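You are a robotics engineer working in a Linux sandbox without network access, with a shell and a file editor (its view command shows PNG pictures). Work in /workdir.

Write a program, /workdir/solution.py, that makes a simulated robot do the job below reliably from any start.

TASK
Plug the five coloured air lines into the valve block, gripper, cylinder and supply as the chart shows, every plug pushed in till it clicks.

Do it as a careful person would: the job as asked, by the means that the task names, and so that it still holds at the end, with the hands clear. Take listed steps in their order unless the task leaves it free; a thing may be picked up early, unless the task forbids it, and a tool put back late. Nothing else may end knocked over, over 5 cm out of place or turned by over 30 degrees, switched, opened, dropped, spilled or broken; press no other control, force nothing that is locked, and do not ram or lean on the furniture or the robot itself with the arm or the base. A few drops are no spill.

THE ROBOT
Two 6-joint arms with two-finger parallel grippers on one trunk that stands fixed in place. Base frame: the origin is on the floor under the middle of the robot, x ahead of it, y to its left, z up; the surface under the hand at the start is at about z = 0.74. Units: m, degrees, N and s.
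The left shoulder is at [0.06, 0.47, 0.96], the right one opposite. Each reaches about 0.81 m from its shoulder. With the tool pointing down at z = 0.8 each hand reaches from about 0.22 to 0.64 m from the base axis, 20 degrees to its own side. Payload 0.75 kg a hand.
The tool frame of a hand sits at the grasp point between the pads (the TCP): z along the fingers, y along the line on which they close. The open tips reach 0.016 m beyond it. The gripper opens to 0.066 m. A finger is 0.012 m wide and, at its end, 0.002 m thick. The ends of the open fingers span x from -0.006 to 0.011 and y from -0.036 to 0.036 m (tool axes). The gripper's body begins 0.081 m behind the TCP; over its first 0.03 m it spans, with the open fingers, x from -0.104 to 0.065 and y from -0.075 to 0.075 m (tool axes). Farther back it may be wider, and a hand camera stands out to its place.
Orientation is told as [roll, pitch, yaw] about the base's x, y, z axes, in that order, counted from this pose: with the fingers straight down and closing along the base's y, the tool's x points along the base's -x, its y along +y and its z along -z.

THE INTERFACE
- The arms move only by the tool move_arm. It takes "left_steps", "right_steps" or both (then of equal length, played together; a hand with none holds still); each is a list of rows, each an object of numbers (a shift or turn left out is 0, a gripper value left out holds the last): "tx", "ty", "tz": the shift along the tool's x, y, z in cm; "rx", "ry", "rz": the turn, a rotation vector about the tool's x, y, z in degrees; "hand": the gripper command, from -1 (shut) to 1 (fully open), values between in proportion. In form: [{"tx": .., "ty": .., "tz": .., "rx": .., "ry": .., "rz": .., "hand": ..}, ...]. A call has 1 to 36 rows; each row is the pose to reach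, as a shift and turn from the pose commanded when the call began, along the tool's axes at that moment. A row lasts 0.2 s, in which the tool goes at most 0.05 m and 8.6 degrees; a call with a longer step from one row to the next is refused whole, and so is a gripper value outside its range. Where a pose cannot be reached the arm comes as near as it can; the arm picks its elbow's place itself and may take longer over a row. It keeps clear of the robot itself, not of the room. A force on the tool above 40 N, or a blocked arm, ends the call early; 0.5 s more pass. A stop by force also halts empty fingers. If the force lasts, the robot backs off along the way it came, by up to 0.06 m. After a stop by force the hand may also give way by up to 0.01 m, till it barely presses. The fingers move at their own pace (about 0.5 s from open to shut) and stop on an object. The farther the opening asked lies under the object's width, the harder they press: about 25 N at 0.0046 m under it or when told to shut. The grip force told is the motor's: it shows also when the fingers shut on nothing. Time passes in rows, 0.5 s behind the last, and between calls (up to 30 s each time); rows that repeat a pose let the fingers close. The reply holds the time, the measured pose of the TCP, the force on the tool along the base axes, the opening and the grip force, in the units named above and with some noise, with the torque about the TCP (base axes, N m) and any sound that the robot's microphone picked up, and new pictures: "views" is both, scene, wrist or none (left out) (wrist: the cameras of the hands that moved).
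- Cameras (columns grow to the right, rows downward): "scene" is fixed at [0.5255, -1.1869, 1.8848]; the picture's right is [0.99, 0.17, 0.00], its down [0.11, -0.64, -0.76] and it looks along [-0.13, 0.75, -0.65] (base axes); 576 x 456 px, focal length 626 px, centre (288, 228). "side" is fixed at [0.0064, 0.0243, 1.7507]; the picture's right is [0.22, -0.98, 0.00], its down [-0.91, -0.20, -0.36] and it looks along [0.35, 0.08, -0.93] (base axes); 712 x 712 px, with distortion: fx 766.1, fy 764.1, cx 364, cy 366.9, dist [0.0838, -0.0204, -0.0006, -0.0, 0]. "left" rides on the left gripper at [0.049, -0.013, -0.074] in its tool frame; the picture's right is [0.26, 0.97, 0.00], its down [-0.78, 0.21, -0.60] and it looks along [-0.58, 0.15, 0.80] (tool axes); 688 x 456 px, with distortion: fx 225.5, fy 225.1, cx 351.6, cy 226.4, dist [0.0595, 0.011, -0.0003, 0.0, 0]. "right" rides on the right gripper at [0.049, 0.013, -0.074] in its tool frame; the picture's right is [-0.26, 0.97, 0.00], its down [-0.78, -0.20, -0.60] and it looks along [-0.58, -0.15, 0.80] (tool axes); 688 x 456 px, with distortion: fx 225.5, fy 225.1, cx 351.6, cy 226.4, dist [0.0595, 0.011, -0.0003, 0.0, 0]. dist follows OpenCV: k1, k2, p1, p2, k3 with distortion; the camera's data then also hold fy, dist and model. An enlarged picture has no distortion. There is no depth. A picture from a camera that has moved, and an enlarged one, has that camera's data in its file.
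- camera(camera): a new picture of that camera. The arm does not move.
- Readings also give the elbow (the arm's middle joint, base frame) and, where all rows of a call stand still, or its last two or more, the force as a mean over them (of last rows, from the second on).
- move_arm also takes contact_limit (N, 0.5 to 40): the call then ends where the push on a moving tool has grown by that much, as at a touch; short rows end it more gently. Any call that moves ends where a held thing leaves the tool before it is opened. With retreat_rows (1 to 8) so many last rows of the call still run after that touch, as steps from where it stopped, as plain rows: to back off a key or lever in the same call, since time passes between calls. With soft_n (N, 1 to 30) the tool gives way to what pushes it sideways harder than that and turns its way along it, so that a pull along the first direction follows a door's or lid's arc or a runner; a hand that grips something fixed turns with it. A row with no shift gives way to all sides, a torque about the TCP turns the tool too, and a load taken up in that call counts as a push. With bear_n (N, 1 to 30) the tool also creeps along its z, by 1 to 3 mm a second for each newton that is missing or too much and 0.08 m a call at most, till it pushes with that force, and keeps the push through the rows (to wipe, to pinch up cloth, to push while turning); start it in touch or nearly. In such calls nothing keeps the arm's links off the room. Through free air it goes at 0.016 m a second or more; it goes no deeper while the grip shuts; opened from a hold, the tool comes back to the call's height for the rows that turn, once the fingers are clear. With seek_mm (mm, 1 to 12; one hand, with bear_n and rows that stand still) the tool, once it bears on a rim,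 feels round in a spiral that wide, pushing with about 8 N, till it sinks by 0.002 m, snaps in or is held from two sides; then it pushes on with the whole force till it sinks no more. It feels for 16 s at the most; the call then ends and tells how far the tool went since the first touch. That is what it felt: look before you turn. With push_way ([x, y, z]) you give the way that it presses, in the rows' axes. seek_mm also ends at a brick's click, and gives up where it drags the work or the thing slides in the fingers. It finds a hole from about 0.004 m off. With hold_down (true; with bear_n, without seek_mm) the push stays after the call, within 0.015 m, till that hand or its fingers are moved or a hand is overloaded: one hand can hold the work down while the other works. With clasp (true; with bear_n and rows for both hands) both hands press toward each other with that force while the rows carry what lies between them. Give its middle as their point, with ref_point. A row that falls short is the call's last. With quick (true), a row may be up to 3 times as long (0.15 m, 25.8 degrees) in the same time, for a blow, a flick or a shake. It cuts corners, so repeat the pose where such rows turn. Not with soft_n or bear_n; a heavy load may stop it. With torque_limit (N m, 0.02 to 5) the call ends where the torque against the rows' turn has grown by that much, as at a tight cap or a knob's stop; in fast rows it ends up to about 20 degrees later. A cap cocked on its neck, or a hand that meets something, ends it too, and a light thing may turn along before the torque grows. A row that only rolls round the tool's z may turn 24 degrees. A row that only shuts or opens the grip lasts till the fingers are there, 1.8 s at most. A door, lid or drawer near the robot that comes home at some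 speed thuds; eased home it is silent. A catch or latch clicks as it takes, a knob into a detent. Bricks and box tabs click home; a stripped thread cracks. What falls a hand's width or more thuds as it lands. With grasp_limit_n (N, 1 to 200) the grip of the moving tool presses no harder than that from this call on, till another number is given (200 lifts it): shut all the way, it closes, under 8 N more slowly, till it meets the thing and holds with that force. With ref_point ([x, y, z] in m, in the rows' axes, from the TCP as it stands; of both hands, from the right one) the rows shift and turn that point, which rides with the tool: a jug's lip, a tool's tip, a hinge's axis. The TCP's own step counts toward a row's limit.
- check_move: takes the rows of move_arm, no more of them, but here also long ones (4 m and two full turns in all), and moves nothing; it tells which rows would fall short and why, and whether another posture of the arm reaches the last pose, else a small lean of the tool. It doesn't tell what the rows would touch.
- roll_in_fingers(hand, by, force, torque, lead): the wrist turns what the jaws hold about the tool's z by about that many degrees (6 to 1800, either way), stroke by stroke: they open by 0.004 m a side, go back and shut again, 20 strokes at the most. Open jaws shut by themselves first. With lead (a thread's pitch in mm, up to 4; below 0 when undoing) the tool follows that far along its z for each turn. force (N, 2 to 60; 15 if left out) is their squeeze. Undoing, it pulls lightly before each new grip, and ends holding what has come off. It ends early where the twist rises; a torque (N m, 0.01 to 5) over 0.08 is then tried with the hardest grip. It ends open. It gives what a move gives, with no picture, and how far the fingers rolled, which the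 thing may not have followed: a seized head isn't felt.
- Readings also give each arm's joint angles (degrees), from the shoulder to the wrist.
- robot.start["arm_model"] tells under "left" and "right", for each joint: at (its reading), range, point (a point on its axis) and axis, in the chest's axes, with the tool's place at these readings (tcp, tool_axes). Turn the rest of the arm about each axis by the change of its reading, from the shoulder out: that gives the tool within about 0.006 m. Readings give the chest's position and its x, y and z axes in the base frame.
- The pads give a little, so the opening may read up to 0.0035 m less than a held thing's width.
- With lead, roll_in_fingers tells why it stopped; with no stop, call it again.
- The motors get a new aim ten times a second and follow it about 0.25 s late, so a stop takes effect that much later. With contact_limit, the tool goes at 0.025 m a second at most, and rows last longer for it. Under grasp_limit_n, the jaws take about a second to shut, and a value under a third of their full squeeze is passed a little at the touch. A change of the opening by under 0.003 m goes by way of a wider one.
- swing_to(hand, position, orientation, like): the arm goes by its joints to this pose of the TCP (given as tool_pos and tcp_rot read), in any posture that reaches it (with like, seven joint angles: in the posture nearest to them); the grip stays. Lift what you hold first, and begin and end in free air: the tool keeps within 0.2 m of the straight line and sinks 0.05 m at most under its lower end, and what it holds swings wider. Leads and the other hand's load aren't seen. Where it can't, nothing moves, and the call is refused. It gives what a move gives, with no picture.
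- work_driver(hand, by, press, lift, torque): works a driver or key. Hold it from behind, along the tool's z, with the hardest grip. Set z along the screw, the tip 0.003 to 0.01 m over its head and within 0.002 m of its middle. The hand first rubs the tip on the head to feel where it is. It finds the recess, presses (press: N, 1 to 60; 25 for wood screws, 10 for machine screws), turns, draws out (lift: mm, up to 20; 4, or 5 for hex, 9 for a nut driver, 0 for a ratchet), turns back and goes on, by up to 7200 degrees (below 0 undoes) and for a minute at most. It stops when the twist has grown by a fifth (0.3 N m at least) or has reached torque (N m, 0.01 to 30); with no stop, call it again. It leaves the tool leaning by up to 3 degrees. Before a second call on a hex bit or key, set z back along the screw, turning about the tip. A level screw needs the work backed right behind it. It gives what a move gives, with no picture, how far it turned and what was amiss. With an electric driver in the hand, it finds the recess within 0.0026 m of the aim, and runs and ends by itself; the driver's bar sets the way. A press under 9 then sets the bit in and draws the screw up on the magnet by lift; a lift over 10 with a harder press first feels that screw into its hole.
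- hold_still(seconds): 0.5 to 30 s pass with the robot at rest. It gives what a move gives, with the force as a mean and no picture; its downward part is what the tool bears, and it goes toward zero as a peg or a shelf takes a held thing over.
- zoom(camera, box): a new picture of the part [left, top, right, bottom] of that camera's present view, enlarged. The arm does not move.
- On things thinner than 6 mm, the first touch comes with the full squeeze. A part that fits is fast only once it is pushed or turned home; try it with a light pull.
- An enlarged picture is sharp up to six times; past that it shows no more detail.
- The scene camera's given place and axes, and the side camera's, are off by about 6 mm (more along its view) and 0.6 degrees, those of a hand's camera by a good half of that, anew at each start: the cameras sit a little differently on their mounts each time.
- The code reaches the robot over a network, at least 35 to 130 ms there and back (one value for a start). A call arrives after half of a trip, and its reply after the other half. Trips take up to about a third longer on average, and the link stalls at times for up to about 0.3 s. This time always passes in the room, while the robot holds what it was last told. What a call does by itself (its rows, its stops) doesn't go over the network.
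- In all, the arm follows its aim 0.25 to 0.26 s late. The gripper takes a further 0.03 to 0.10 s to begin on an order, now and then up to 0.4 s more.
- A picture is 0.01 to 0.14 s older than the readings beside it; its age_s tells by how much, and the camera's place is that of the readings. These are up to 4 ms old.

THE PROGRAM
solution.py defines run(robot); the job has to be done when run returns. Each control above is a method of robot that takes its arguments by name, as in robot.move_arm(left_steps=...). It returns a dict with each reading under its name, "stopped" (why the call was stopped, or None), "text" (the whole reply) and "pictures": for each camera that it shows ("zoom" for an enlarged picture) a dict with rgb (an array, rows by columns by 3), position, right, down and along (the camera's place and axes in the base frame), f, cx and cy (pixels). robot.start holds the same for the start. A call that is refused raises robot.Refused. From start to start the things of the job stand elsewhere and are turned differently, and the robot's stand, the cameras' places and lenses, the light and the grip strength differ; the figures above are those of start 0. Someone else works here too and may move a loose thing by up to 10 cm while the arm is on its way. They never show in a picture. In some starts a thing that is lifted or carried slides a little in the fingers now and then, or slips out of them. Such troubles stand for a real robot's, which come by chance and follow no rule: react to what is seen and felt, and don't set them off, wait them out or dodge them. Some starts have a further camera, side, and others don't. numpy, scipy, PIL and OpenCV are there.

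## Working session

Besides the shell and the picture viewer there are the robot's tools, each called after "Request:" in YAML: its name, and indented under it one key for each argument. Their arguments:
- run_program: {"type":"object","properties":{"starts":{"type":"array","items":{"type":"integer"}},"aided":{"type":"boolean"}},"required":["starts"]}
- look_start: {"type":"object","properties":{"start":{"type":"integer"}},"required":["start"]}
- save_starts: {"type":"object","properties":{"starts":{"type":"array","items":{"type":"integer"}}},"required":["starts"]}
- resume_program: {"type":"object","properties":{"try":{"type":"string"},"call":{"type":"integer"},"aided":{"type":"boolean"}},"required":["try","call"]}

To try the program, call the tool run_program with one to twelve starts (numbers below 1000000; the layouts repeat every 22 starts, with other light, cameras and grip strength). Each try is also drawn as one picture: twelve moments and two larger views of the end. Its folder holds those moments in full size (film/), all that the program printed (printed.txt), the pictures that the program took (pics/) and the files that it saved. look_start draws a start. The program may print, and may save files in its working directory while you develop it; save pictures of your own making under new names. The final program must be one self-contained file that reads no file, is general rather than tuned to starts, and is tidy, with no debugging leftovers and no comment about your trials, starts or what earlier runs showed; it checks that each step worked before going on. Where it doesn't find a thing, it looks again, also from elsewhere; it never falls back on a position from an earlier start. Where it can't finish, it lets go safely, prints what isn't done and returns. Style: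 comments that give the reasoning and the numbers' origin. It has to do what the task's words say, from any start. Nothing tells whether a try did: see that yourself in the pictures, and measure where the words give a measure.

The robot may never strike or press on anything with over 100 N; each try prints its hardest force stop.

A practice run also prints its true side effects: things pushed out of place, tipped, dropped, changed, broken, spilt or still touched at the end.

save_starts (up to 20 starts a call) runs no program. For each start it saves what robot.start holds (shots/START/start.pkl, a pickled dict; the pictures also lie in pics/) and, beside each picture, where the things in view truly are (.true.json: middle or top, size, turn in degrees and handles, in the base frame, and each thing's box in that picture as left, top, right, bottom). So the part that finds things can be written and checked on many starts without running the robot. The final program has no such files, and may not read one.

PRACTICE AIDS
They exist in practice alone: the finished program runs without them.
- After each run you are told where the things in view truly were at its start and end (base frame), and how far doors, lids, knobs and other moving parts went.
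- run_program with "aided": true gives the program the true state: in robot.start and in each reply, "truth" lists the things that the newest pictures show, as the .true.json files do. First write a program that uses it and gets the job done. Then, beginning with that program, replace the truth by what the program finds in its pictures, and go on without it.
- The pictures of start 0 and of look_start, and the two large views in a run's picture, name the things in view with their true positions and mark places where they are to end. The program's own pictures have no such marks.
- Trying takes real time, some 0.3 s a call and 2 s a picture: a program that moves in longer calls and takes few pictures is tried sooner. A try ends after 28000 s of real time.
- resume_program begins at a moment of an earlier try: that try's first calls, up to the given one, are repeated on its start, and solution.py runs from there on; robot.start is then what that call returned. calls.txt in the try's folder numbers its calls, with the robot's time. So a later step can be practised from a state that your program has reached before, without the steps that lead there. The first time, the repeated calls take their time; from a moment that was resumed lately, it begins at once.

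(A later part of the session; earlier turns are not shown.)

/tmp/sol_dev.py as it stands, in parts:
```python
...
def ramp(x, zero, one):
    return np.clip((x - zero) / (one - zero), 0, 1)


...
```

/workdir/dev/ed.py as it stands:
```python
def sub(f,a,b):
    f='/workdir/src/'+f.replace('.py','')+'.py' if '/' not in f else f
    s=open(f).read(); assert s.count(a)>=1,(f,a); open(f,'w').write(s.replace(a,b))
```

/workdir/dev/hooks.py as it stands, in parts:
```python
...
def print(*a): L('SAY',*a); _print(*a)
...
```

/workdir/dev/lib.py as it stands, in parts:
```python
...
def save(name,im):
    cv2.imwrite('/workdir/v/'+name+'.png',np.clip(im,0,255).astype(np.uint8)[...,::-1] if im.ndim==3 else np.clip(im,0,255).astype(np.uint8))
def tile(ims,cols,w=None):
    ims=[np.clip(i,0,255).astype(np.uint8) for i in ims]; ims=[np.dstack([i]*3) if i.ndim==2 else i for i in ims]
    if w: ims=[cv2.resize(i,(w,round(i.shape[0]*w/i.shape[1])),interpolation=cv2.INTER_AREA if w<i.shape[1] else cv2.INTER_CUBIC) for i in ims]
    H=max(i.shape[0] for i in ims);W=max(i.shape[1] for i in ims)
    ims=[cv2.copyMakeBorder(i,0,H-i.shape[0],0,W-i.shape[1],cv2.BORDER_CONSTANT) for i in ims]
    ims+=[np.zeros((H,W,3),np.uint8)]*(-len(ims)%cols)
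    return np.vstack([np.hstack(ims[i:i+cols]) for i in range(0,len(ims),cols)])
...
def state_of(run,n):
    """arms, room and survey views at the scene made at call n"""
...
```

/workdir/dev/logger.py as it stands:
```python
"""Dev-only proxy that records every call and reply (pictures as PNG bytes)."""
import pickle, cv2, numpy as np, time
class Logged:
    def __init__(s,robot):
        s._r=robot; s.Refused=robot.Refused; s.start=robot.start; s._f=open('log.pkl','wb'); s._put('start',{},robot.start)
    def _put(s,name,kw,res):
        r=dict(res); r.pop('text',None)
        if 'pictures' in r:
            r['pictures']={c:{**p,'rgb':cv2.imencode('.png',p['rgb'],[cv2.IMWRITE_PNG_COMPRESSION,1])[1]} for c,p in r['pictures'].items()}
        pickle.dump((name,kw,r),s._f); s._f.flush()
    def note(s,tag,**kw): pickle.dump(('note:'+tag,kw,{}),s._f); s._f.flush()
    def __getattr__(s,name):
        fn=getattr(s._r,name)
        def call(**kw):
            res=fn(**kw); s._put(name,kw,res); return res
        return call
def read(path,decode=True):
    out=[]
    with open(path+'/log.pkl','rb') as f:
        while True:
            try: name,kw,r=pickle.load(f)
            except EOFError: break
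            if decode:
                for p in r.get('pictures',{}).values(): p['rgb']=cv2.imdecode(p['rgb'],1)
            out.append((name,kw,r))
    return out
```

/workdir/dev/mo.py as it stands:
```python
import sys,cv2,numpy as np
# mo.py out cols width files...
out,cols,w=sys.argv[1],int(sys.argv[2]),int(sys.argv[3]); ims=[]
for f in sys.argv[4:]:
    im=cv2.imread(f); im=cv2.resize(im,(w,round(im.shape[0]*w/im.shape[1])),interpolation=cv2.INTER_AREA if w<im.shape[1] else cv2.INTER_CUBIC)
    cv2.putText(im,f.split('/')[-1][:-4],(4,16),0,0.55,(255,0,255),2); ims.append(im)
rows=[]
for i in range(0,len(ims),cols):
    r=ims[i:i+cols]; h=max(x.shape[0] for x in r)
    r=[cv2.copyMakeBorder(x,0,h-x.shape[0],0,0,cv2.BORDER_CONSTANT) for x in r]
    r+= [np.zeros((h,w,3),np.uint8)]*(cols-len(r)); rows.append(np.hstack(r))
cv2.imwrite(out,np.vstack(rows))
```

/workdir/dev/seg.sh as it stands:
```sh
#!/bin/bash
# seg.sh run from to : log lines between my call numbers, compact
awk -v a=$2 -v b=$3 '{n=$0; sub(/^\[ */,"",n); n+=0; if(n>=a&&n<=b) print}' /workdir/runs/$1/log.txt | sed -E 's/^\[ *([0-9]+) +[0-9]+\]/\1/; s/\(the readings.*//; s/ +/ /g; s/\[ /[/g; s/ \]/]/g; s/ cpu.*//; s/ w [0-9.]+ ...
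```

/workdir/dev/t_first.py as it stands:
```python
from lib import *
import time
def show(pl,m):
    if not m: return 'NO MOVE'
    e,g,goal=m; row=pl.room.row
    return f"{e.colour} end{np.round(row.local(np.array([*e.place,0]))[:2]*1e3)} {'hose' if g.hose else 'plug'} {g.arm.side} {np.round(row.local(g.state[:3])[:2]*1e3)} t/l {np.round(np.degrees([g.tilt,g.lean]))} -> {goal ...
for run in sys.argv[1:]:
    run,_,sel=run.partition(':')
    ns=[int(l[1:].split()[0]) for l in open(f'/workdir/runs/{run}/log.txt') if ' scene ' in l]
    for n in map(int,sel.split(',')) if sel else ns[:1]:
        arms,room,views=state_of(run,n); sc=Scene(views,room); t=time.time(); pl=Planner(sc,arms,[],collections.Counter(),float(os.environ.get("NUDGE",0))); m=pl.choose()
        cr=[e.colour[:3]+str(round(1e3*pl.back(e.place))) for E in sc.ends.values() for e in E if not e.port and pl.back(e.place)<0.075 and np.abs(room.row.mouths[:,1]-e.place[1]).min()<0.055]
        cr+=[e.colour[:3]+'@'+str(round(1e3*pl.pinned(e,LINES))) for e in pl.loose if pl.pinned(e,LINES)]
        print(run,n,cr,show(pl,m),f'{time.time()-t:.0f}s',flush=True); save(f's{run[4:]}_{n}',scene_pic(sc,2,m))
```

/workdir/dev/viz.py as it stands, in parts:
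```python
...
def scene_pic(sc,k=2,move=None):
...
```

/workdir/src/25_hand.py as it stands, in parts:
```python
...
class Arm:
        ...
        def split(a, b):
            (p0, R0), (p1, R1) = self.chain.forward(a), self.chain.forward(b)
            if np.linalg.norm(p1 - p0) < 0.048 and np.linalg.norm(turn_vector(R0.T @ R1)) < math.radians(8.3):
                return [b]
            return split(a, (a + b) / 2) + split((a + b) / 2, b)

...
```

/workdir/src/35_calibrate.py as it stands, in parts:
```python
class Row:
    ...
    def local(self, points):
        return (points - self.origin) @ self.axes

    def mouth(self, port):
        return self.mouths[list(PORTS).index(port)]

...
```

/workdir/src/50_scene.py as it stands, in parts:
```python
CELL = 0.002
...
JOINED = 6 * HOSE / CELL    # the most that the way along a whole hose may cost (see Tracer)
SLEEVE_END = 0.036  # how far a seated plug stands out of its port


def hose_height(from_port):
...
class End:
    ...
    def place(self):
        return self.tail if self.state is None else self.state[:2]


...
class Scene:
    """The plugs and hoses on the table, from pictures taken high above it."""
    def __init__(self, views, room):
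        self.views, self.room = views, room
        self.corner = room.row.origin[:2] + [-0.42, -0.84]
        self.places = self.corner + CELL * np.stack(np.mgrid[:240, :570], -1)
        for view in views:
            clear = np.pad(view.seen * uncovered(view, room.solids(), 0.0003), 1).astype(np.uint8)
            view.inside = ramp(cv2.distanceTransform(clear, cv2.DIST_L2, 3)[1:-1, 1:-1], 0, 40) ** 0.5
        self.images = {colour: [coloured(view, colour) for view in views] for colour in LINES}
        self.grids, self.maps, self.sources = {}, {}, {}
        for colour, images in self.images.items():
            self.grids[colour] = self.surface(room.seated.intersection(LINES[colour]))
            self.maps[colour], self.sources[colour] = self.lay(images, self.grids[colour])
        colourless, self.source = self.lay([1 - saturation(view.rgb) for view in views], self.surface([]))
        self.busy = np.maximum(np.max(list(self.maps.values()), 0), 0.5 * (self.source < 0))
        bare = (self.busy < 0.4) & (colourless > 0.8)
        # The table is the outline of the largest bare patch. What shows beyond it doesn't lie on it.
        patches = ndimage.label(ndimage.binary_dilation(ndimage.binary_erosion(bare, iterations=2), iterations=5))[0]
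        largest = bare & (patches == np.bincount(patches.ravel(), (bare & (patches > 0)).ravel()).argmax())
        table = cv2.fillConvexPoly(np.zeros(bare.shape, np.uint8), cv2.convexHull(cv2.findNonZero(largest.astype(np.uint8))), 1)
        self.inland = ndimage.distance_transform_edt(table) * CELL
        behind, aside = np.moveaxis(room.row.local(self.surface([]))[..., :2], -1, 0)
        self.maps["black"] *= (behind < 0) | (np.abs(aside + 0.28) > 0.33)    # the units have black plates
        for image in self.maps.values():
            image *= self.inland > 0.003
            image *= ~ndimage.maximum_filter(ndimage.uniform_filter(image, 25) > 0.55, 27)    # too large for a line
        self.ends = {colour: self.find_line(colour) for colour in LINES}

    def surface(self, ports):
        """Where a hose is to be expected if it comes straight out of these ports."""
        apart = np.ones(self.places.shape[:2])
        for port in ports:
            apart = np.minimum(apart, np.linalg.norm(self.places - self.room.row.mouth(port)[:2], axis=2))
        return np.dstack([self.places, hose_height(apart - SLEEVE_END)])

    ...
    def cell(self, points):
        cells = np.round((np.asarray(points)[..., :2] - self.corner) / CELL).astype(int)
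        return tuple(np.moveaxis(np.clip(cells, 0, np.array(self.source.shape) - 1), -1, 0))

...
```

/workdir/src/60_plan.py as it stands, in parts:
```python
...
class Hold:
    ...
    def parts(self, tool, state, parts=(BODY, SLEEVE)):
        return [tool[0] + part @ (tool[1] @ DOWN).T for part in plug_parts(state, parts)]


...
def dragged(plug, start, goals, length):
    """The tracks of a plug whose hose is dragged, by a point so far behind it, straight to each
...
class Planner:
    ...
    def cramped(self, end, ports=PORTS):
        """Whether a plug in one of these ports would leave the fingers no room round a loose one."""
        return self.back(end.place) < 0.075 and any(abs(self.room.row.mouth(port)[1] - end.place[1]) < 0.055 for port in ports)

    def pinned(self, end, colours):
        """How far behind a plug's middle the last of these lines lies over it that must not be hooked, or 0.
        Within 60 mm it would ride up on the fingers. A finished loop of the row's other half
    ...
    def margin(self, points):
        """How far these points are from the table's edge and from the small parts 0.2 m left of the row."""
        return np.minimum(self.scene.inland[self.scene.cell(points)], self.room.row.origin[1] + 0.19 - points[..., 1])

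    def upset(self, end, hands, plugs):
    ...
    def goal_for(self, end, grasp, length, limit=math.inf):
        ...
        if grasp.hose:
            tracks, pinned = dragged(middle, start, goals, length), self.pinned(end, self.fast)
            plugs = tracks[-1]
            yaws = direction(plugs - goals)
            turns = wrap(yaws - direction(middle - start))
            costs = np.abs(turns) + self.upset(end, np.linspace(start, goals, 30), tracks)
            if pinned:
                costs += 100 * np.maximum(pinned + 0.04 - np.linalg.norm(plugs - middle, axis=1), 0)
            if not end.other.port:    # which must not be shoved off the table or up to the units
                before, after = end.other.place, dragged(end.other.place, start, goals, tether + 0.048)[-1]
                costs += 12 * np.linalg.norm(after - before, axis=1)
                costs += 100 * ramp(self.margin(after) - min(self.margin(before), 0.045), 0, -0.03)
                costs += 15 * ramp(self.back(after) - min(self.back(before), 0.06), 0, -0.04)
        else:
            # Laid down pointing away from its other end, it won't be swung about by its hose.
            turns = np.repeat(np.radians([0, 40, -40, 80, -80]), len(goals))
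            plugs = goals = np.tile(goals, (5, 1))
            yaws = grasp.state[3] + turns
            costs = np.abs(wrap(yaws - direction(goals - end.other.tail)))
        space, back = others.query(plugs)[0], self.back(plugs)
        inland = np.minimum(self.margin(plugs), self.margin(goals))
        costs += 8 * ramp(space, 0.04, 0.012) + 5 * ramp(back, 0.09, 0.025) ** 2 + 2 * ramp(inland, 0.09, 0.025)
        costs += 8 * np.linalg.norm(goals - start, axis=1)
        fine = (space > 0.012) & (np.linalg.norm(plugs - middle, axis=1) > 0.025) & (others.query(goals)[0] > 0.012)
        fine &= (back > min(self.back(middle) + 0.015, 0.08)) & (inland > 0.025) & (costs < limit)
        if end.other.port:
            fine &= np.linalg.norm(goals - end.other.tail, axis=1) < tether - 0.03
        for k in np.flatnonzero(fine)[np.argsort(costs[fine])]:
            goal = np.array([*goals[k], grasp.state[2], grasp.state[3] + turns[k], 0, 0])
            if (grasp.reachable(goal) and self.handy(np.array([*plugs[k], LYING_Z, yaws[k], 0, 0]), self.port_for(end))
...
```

View /workdir/v/a.png

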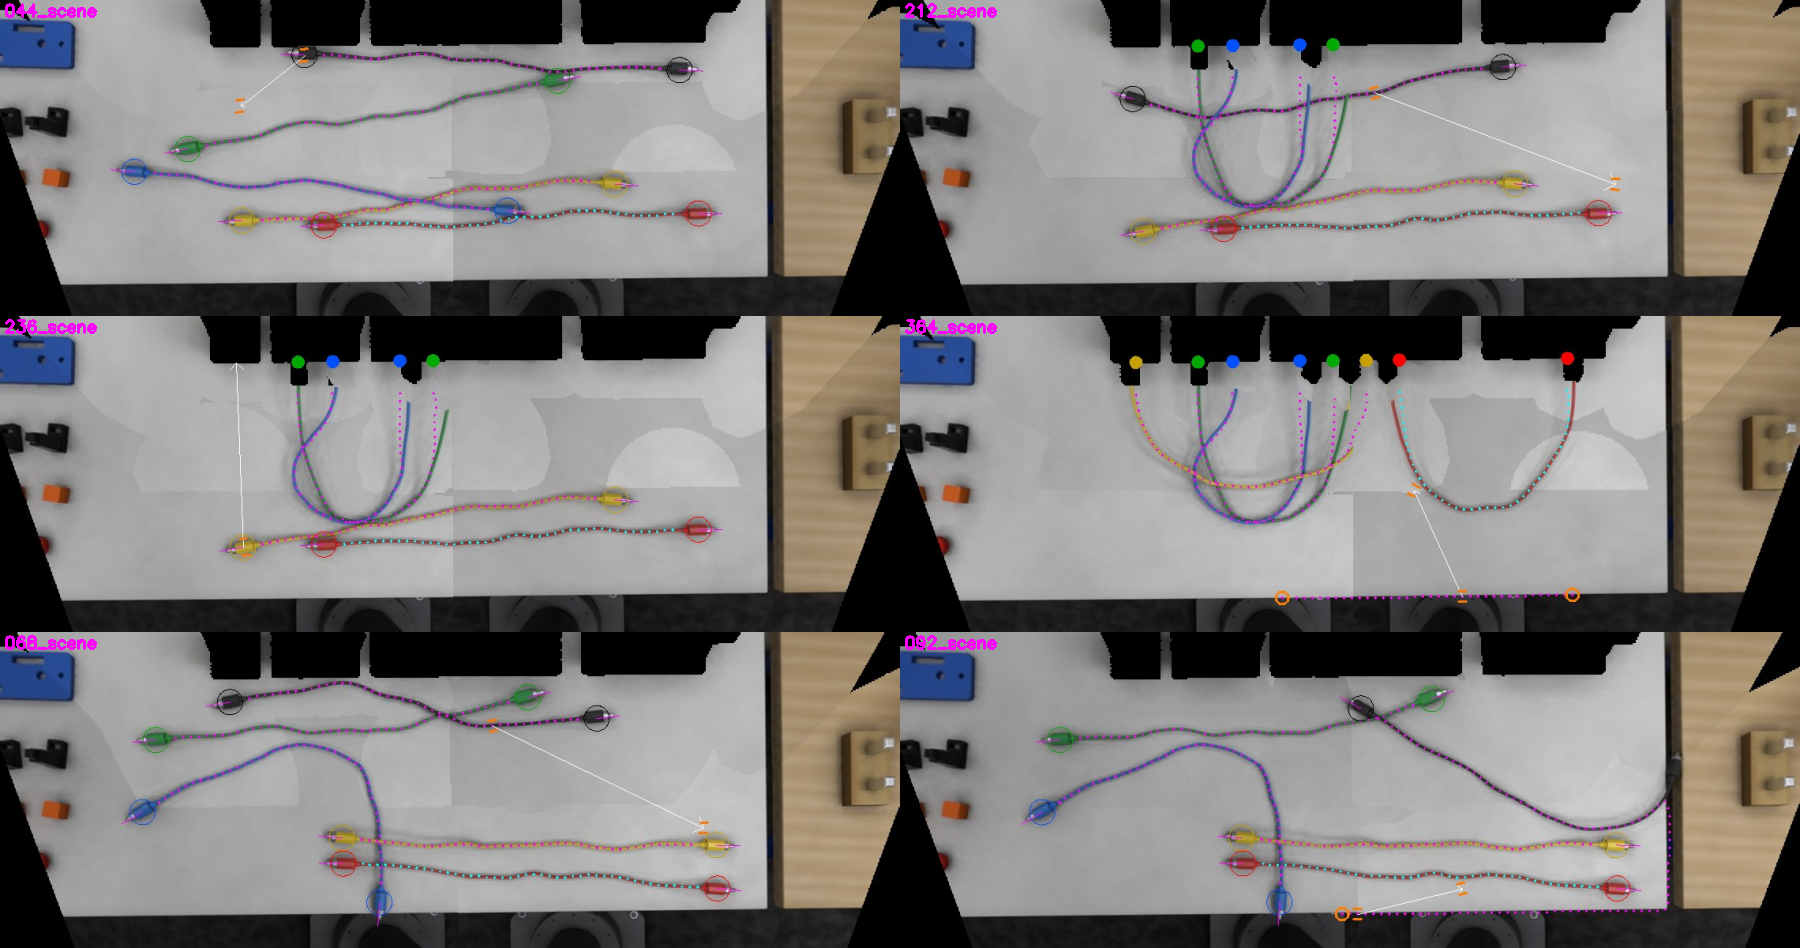

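```bash
cd /workdir/dev; cat > t_edge.py <<'E'
from lib import *
import random
random.seed(1)
runs=sorted(glob.glob('/workdir/runs/03[12]_start*'))
Scene.find_line=lambda s,c:[]
for d in runs:
    run=os.path.basename(d)
    ns=[int(l[1:].split()[0]) for l in open(d+'/log.txt') if ' scene ' in l]
    o=[]
    for n in (ns[0],ns[len(ns)//2]):
        arms,room,views=state_of(run,n); sc=Scene(views,room)
        m=sc.maps['black']; b,a=np.moveaxis(room.row.local(sc.surface([]))[...,:2],-1,0)
        z=(a<0.2)&(b<-0.0)
        o.append([int(((m>0.4)&z&(sc.inland>t)&(sc.inland<=t+0.002)).sum()) for t in (0.0031,0.0051,0.0071,0.0091,0.0111)])
    print(run,o,flush=True)
E
time python3 t_edge.py
```

```text
031_start100 [[110, 27, 0, 0, 0], [114, 26, 0, 0, 0]]
031_start67 [[0, 0, 0, 0, 0], [0, 0, 0, 0, 0]]
031_start69 [[339, 254, 9, 0, 0], [335, 240, 90, 0, 0]]
031_start79 [[215, 58, 0, 0, 0], [213, 95, 0, 0, 0]]
031_start80 [[0, 0, 0, 0, 0], [0, 0, 0, 0, 0]]
031_start81 [[87, 0, 0, 0, 0], [180, 0, 0, 0, 0]]
031_start83 [[242, 93, 0, 0, 0], [248, 95, 0, 0, 0]]
031_start84 [[310, 131, 16, 0, 0], [272, 111, 19, 0, 0]]
031_start85 [[300, 177, 120, 31, 0], [288, 175, 70, 0, 0]]
031_start86 [[281, 172, 10, 0, 0], [318, 230, 17, 0, 0]]
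031_start87 [[13, 0, 0, 0, 0], [0, 0, 0, 0, 0]]
031_start95 [[0, 0, 0, 0, 0], [0, 0, 0, 0, 0]]
032_start110 [[5, 0, 0, 0, 0], [3, 0, 0, 0, 0]]
032_start112 [[0, 0, 0, 0, 0], [0, 0, 0, 0, 0]]
032_start114 [[54, 0, 0, 0, 0], [101, 0, 0, 0, 0]]
032_start115 [[0, 0, 0, 0, 0], [6, 0, 0, 0, 0]]
032_start116 [[286, 198, 36, 0, 0], [303, 231, 109, 8, 0]]
032_start117 [[0, 0, 0, 0, 0], [0, 0, 0, 0, 0]]
032_start118 [[150, 9, 0, 0, 0], [260, 119, 7, 0, 0]]
032_start119 [[0, 0, 0, 0, 0], [47, 0, 0, 0, 0]]
032_start120 [[0, 0, 0, 0, 0], [0, 0, 0, 0, 0]]
032_start121 [[176, 66, 0, 0, 0], [205, 65, 0, 0, 0]]
032_start122 [[263, 235, 89, 0, 0], [266, 236, 88, 0, 0]]
032_start126 [[218, 97, 0, 0, 0], [233, 63, 3, 2, 1]]
real	0m57.248s
user	0m56.639s
sys	0m1.205s
```

```bash
cd /workdir/dev; cat > t_edge2.py <<'E'
from lib import *
Scene.find_line=lambda s,c:[]
ims=[]
for run in ('031_start85','032_start122','032_start116','031_start69'):
    d='/workdir/runs/'+run
    ns=[int(l[1:].split()[0]) for l in open(d+'/log.txt') if ' scene ' in l]
    arms,room,views=state_of(run,ns[0]); sc=Scene(views,room)
    im=scene_pic(sc,2).copy()
    t=cv2.resize((sc.inland>0).astype(np.uint8),None,fx=2,fy=2,interpolation=0)[::-1,::-1][:400]
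    im[(t-cv2.erode(t,np.ones((3,3))))>0]=(255,0,255)
    ims.append(im[200:])
save('a',tile(ims,1,1700))
E
python3 t_edge2.py
```

```text
(no output)
```

View /workdir/v/a.png

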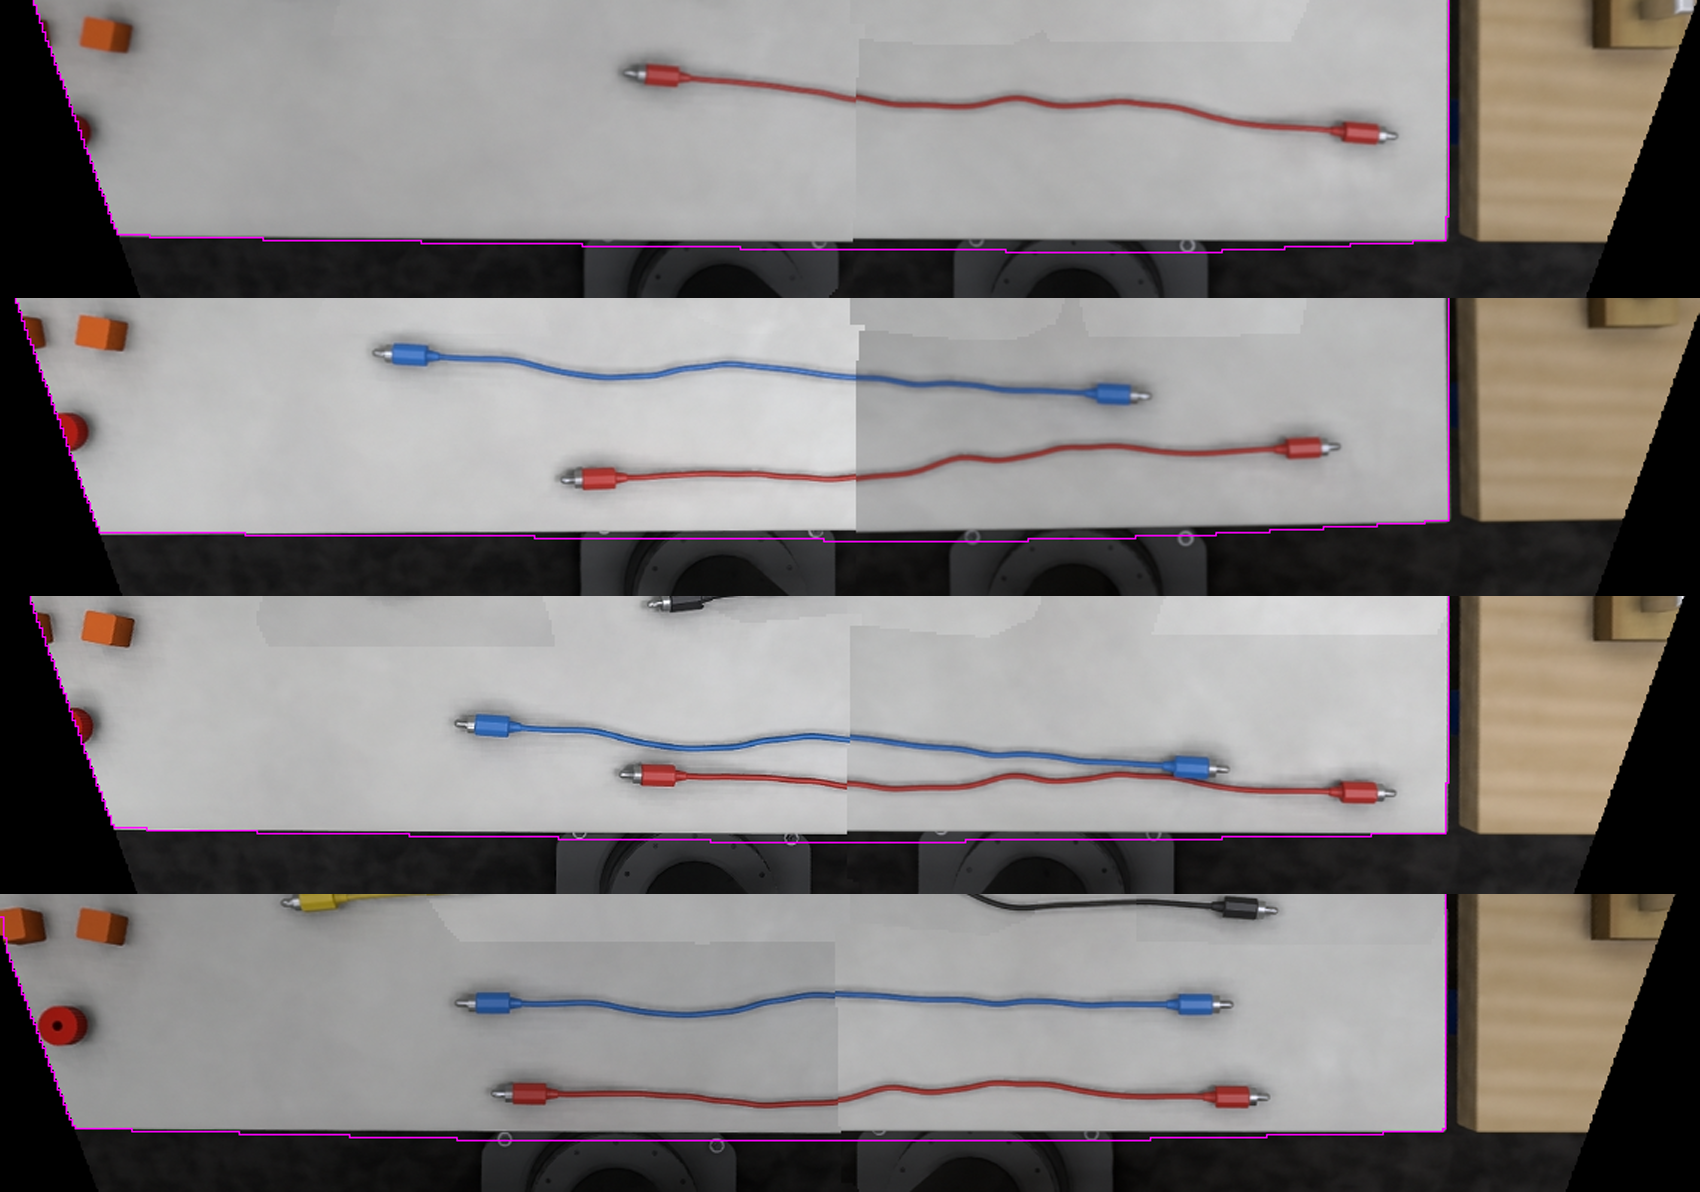

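```bash
cd /workdir/dev; cat > /tmp/e1.py <<'E'
import sys; sys.path.insert(0,'/workdir/dev')
from ed import sub
sub('50_scene','''        bare = (self.busy < 0.4) & (colourless > 0.8)
        # The table is the outline of the largest bare patch. What shows beyond it doesn't lie on it.
        patches = ndimage.label(ndimage.binary_dilation(ndimage.binary_erosion(bare, iterations=2), iterations=5))[0]
        largest = bare & (patches == np.bincount(patches.ravel(), (bare & (patches > 0)).ravel()).argmax())
        table = cv2.fillConvexPoly(np.zeros(bare.shape, np.uint8), cv2.convexHull(cv2.findNonZero(largest.astype(np.uint8))), 1)
        self.inland = ndimage.distance_transform_edt(table) * CELL
        behind, aside = np.moveaxis(room.row.local(self.surface([]))[..., :2], -1, 0)
        self.maps["black"] *= (behind < 0) | (np.abs(aside + 0.28) > 0.33)    # the units have black plates
        for image in self.maps.values():
            image *= self.inland > 0.003
''','''        # The table is the outline of the largest bare patch; spots under 10 mm, such as the bright
        # screws of the arms' bases, don't count. What shows beyond it doesn't lie on it.
        bare = ndimage.binary_opening((self.busy < 0.4) & (colourless > 0.8), np.ones((5, 5)))
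        patches = ndimage.label(ndimage.binary_dilation(bare, iterations=3))[0]
        largest = bare & (patches == np.bincount(patches.ravel(), bare.ravel()).argmax())
        table = cv2.fillConvexPoly(np.zeros(bare.shape, np.uint8), cv2.convexHull(cv2.findNonZero(largest.astype(np.uint8))), 1)
        self.inland = ndimage.distance_transform_edt(table) * CELL
        behind, aside = np.moveaxis(room.row.local(self.surface([]))[..., :2], -1, 0)
        # The units have black plates, and the floor beside the edge is as dark.
        self.maps["black"] *= ((behind < 0) | (np.abs(aside + 0.28) > 0.33)) & (self.inland > 0.007)
        for image in self.maps.values():
            image *= (self.inland > 0.003) & (aside < SMALL_PARTS)
''')
sub('50_scene','''SLEEVE_END = 0.036  # how far a seated plug stands out of its port
''','''SLEEVE_END = 0.036  # how far a seated plug stands out of its port
SMALL_PARTS = 0.2   # this far left of the first port begin other parts in the lines' colours
''')
sub('60_plan','''        """How far these points are from the table's edge and from the small parts 0.2 m left of the row."""
        return np.minimum(self.scene.inland[self.scene.cell(points)], self.room.row.origin[1] + 0.19 - points[..., 1])
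''','''        """How far these points are from the table's edge and from the small parts."""
        return np.minimum(self.scene.inland[self.scene.cell(points)], self.room.row.origin[1] + SMALL_PARTS - 0.01 - points[..., 1])
''')
sub('60_plan','''            if not end.other.port:    # which must not be shoved off the table or up to the units
                before, after = end.other.place, dragged(end.other.place, start, goals, tether + 0.048)[-1]
                costs += 12 * np.linalg.norm(after - before, axis=1)
                costs += 100 * ramp(self.margin(after) - min(self.margin(before), 0.045), 0, -0.03)
                costs += 15 * ramp(self.back(after) - min(self.back(before), 0.06), 0, -0.04)
''','')
sub('60_plan','''        space, back = others.query(plugs)[0], self.back(plugs)
''','''        if not end.other.port:
            # That end must not be shoved off the table or up to the units. A hose that is pushed
            # may swivel, but a short piece of it is stiff and may just as well keep its heading.
            before, swivelled = end.other.place, dragged(end.other.place, start, goals, tether + 0.048)[-1]
            after = np.array([swivelled, swivelled + ramp(tether, 0.4, 0.25) * (before + goals - start - swivelled)])
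            costs += 12 * np.linalg.norm(swivelled - before, axis=1)
            costs += 100 * ramp(self.margin(after).min(0) - min(self.margin(before), 0.045), 0, -0.03)
            costs += 15 * ramp(self.back(swivelled) - min(self.back(before), 0.06), 0, -0.04)
        space, back = others.query(plugs)[0], self.back(plugs)
''')
sub('60_plan','''5 * ramp(back, 0.09, 0.025) ** 2 + 2 * ramp(inland, 0.09, 0.025)''','''5 * ramp(back, 0.1, 0.025) + 2 * ramp(inland, 0.09, 0.025)''')
sub('60_plan','''        """Whether a plug in one of these ports would leave the fingers no room round a loose one."""
        return self.back(end.place) < 0.075 and any(abs(self.room.row.mouth(port)[1] - end.place[1]) < 0.055 for port in ports)
''','''        """Whether a plug in one of these ports would leave the fingers no room round a loose one.
        That is of no account if it has to be drawn out by its hose anyway."""
        return (self.back(end.place) < 0.075 and any(abs(self.room.row.mouth(port)[1] - end.place[1]) < 0.055 for port in ports)
                and not self.pinned(end, self.fast))
''')
E
python3 /tmp/e1.py; sed -i 's/z=(a<0.2)&(b<-0.0)/z=(a<0.2)\&(b<-0.0); m=sc.lay(sc.images["black"],sc.grids["black"])[0]/' t_edge.py; time python3 t_edge.py | head -30
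```

```text
031_start100 [[0, 0, 0, 0, 0], [0, 0, 0, 0, 0]]
031_start67 [[0, 0, 0, 0, 0], [0, 0, 0, 0, 0]]
031_start69 [[0, 0, 0, 0, 0], [0, 0, 0, 0, 0]]
031_start79 [[0, 0, 0, 0, 0], [0, 0, 0, 0, 0]]
031_start80 [[0, 0, 0, 0, 0], [0, 0, 0, 0, 0]]
031_start81 [[0, 0, 0, 0, 0], [0, 0, 0, 0, 0]]
031_start83 [[0, 0, 0, 0, 0], [0, 0, 0, 0, 0]]
031_start84 [[14, 0, 0, 0, 0], [34, 0, 0, 0, 0]]
031_start85 [[0, 0, 0, 0, 0], [0, 0, 0, 0, 0]]
031_start86 [[0, 0, 0, 0, 0], [0, 0, 0, 0, 0]]
031_start87 [[5, 0, 0, 0, 0], [0, 0, 0, 0, 0]]
031_start95 [[0, 0, 0, 0, 0], [0, 0, 0, 0, 0]]
032_start110 [[5, 0, 0, 0, 0], [1, 0, 0, 0, 0]]
032_start112 [[0, 0, 0, 0, 0], [0, 0, 0, 0, 0]]
032_start114 [[0, 0, 0, 0, 0], [0, 0, 0, 0, 0]]
032_start115 [[0, 0, 0, 0, 0], [4, 0, 0, 0, 0]]
032_start116 [[0, 0, 0, 0, 0], [0, 0, 0, 0, 0]]
032_start117 [[0, 0, 0, 0, 0], [0, 0, 0, 0, 0]]
032_start118 [[0, 0, 0, 0, 0], [0, 0, 0, 0, 0]]
032_start119 [[0, 0, 0, 0, 0], [47, 0, 0, 0, 0]]
032_start120 [[0, 0, 0, 0, 0], [0, 0, 0, 0, 0]]
032_start121 [[0, 0, 0, 0, 0], [0, 0, 0, 0, 0]]
032_start122 [[0, 0, 0, 0, 0], [0, 0, 0, 0, 0]]
032_start126 [[0, 0, 0, 0, 0], [4, 3, 3, 2, 1]]
real	0m59.303s
user	1m0.016s
sys	0m1.077s
```

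```bash
cd /workdir/dev; python3 t_first.py 032_start118:44,212,364 032_start126:44,68,92; python3 mo.py ../v/a.png 2 900 ../v/sstart118_{44,212,364}.png ../v/sstart126_{44,68,92}.png
```

```text
032_start118 44 ['gre47', 'bla35', 'bla11'] black end[-11. -87.] plug left [-11. -87.] t/l [ 20. -28.] -> [-135. -110.] 1s
032_start118 212 ['bla66', 'bla30', 'bla@265'] yellow end[-234.   -7.] plug left [-234.   -7.] t/l [20.  0.] -> AIR 1s
032_start118 364 [] NO MOVE 0s
032_start126 44 ['gre28', 'bla55', 'bla30'] blue end[-295. -272.] hose left [-197. -199.] t/l [5. 0.] -> [-135. -170.] 1s
032_start126 68 ['gre28', 'bla30', 'bla55', 'red@49'] black end[-30.   8.] hose left [ -16. -168.] t/l [  5. -22.] -> [ -90. -290.] 2s
032_start126 92 ['gre30', 'bla41', 'red@49'] black end[-160. -666.] hose right [-183. -641.] t/l [5. 0.] -> [-240. -590.] 1s
```

View /workdir/v/a.png

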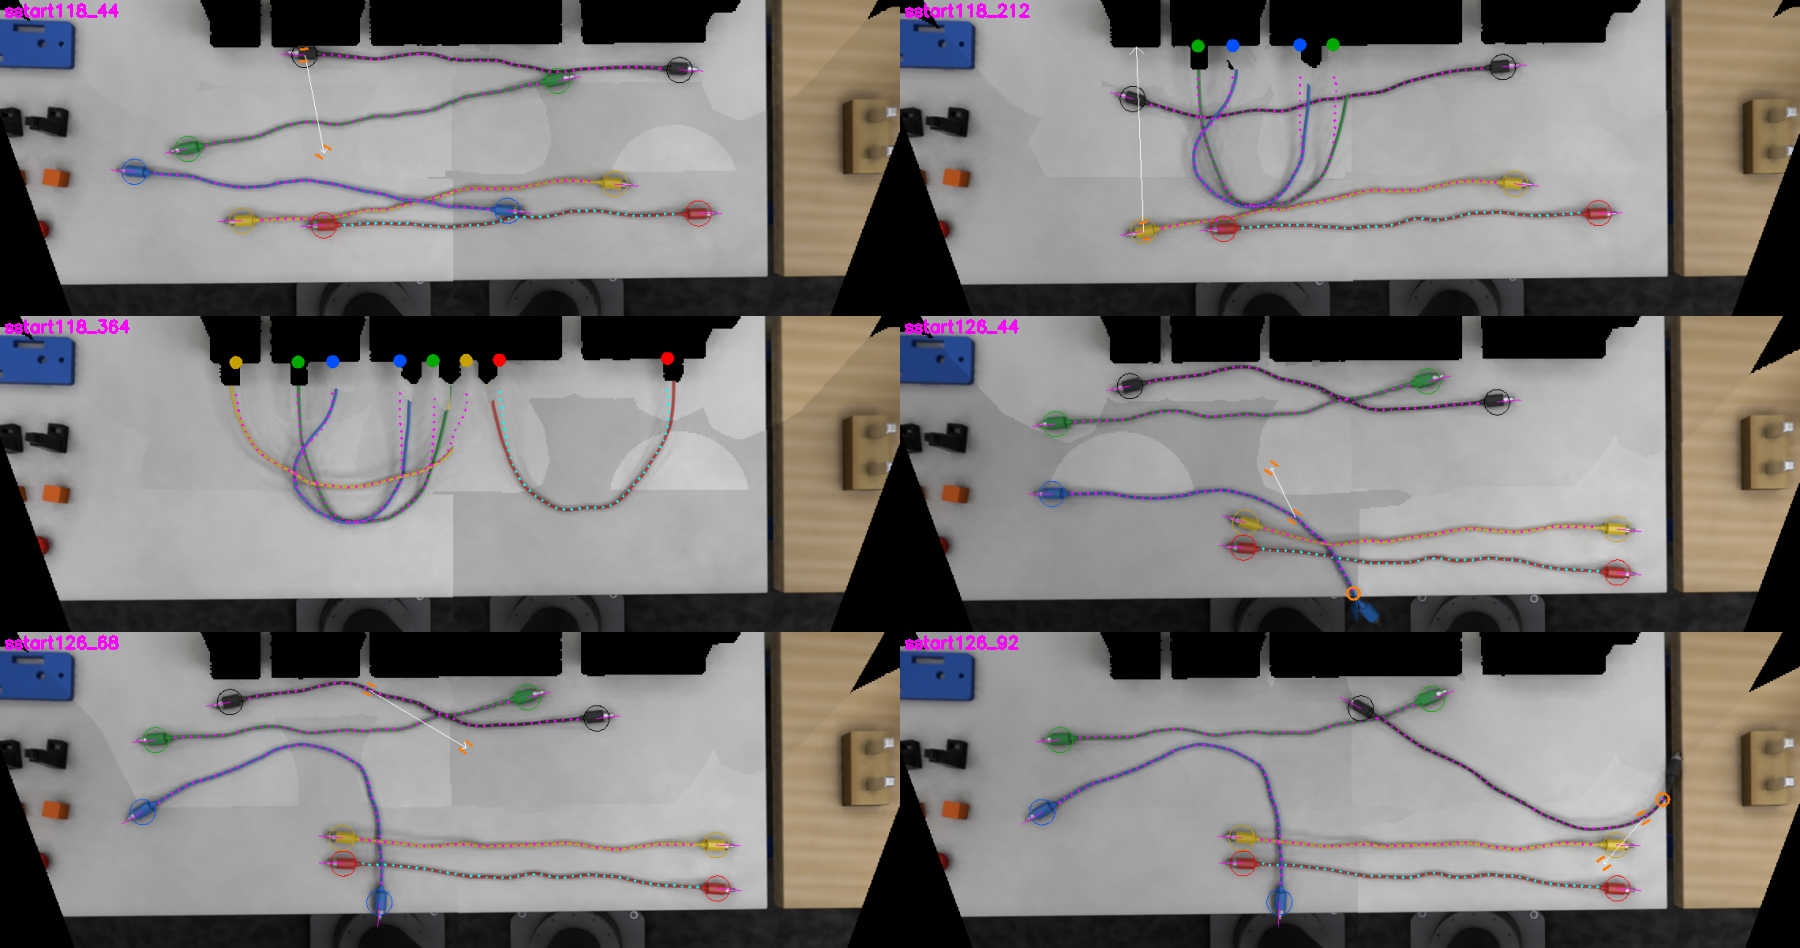

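```bash
cd /workdir/dev; ./seg.sh 032_start116 170 212; ./seg.sh 032_start116 370 400; python3 mo.py ../v/a.png 2 900 ../runs/032_start116/dbg/{342,372,397}_scene.jpg $(ls ../runs/032_start116/dbg/37*_hose.jpg) 2>&1 | tail -1; ls ../runs/032_start116/dbg | grep scene | tr '\n' ' '
```

```text
170 hover like 0.99 share 0.88 moved [0.9 0.1 -0.5] [1.1 -0.8 -0.5] vs truth [4.2 0. -0.5]
171 settle [-0.3 -0.2 -0.3] F [13.2 15. -6.7]
173 settle [0.8 -1.2 -0.7] F [1.6 1.7 9.]
174 grip 0.00 -> 13.00 tip z 5.06 F [-2.2 -3. 7.7]
176 hold share 0.63 [-1.7 -0.2 -13.6] [0.1 35.7 0.2] vs truth [4.2 0.5 -0.1]
181 grip 22.00 -> 22.20 tip z 5.87 F [-0.2 -0.8 1.]
181 SAY Trying again, as the green plug sits in the fingers so that it can't reach B.
191 scene [184, 186, 189, 191] yel:SS435 gre:SL435 blu:LL430 red:LL435 bla:LL475
191 MOVE green plug right [-165.7 -458.9] -80 t/l [36. 0.] w/a [22. -3.] -> B
193 grip 24.00 -> 23.90 tip z 292.36 F [0.9 -0.7 3.1]
195 hover like 0.98 share 0.84 moved [0.6 0.3 -0.5] [1.7 -0.7 -0.2] vs truth [4.5 0.2 -0.5]
197 settle [1. -1.1 -0.] F [5.5 5.3 -6.3]
198 settle [-0. -1.2 -0.9] F [-1.3 0.5 6.2]
199 grip 0.00 -> 13.20 tip z 4.81 F [1.4 3.1 7.1]
201 hold share 0.75 [-2. -0.3 -13.4] [0.1 35.5 0.1] vs truth [4.4 0.5 -0.4]
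206 grip 22.00 -> 21.90 tip z 7.18 F [-10. -12.6 3.5]
206 SAY Trying again, as the green plug sits in the fingers so that it can't reach B.
372 scene [365, 367, 370, 372] yel:SS435 gre:SS395 blu:SS435 red:LL435 bla:S?475
372 MOVE black hose right [-173.6 -240.1] 89 t/l [20. 0.] w/a [14. 0.] -> [-195. -410.]
374 grip 24.00 -> 24.50 tip z 294.54 F [1.6 0.6 2.9]
376 hose moved [-1. 0. 0.] -6.00
377 settle [2. -0.6 -2.7] F [-9.5 -13.3 3.]
378 settle [1.2 0.8 1.] F [-10.2 -13.9 4.4]
380 grip 0.00 -> 2.20 tip z 3.38 F [-10.1 -14.8 6.5]
381 grip 0.00 -> 3.60 tip z 3.38 F [-5. -6.6 5.7]
383 heard pop
385 grip 14.00 -> 13.80 tip z 6.81 F [-3.2 -3.2 4.]
387 grip 20.00 -> 19.10 tip z 7.11 F [2.9 3. -1.1]
397 scene [390, 392, 395, 397] yel:SS435 gre:SL430 blu:SS435 red:LL435 bla:SL435
397 MOVE green hose right [-187.4 -356.1] 90 t/l [5. 0.] w/a [14. 0.] -> [-150. -290.]
399 grip 24.00 -> 23.70 tip z 291.15 F [2.5 -0.8 0.1]
AttributeError: 'NoneType' object has no attribute 'shape'
044_scene.jpg 082_scene.jpg 112_scene.jpg 136_scene.jpg 167_scene.jpg 191_scene.jpg 216_scene.jpg 249_scene.jpg 285_scene.jpg 307_scene.jpg 343_scene.jpg 372_scene.jpg 397_scene.jpg 425_scene.jpg 456_scene.jpg 484_scene.jpg 517_scene.jpg 547_scene.jpg 
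```

```bash
cd /workdir/dev; python3 mo.py ../v/a.png 2 900 ../runs/032_start116/dbg/{167,216,343,372,397}_scene.jpg $(ls ../runs/032_start116/dbg/37*_hose.jpg); ./seg.sh 032_start116 216 226
```

```text
216 scene [209, 211, 214, 216] yel:SS435 gre:SL430 blu:LL430 red:LL435 bla:LL440
216 MOVE green plug left [-209.2 -456.5] -90 t/l [36. 10.] w/a [22. -3.] -> B
217 grip 24.00 -> 23.90 tip z 336.39 F [-11. 6.4 -7.8]
219 hover like 0.99 share 0.67 moved [0.7 -2.9 -0.7] [-0.5 -0.9 0.2] vs truth [5.1 -2.4 -0.7]
222 settle [-0.6 1.3 -1.2] F [7.7 -15.1 -7.3]
225 settle [2.9 0.2 2.7] F [-8.1 13.9 1.7]
226 grip 0.00 -> 12.80 tip z 10.48 F [-0.8 1.5 0.6]
```

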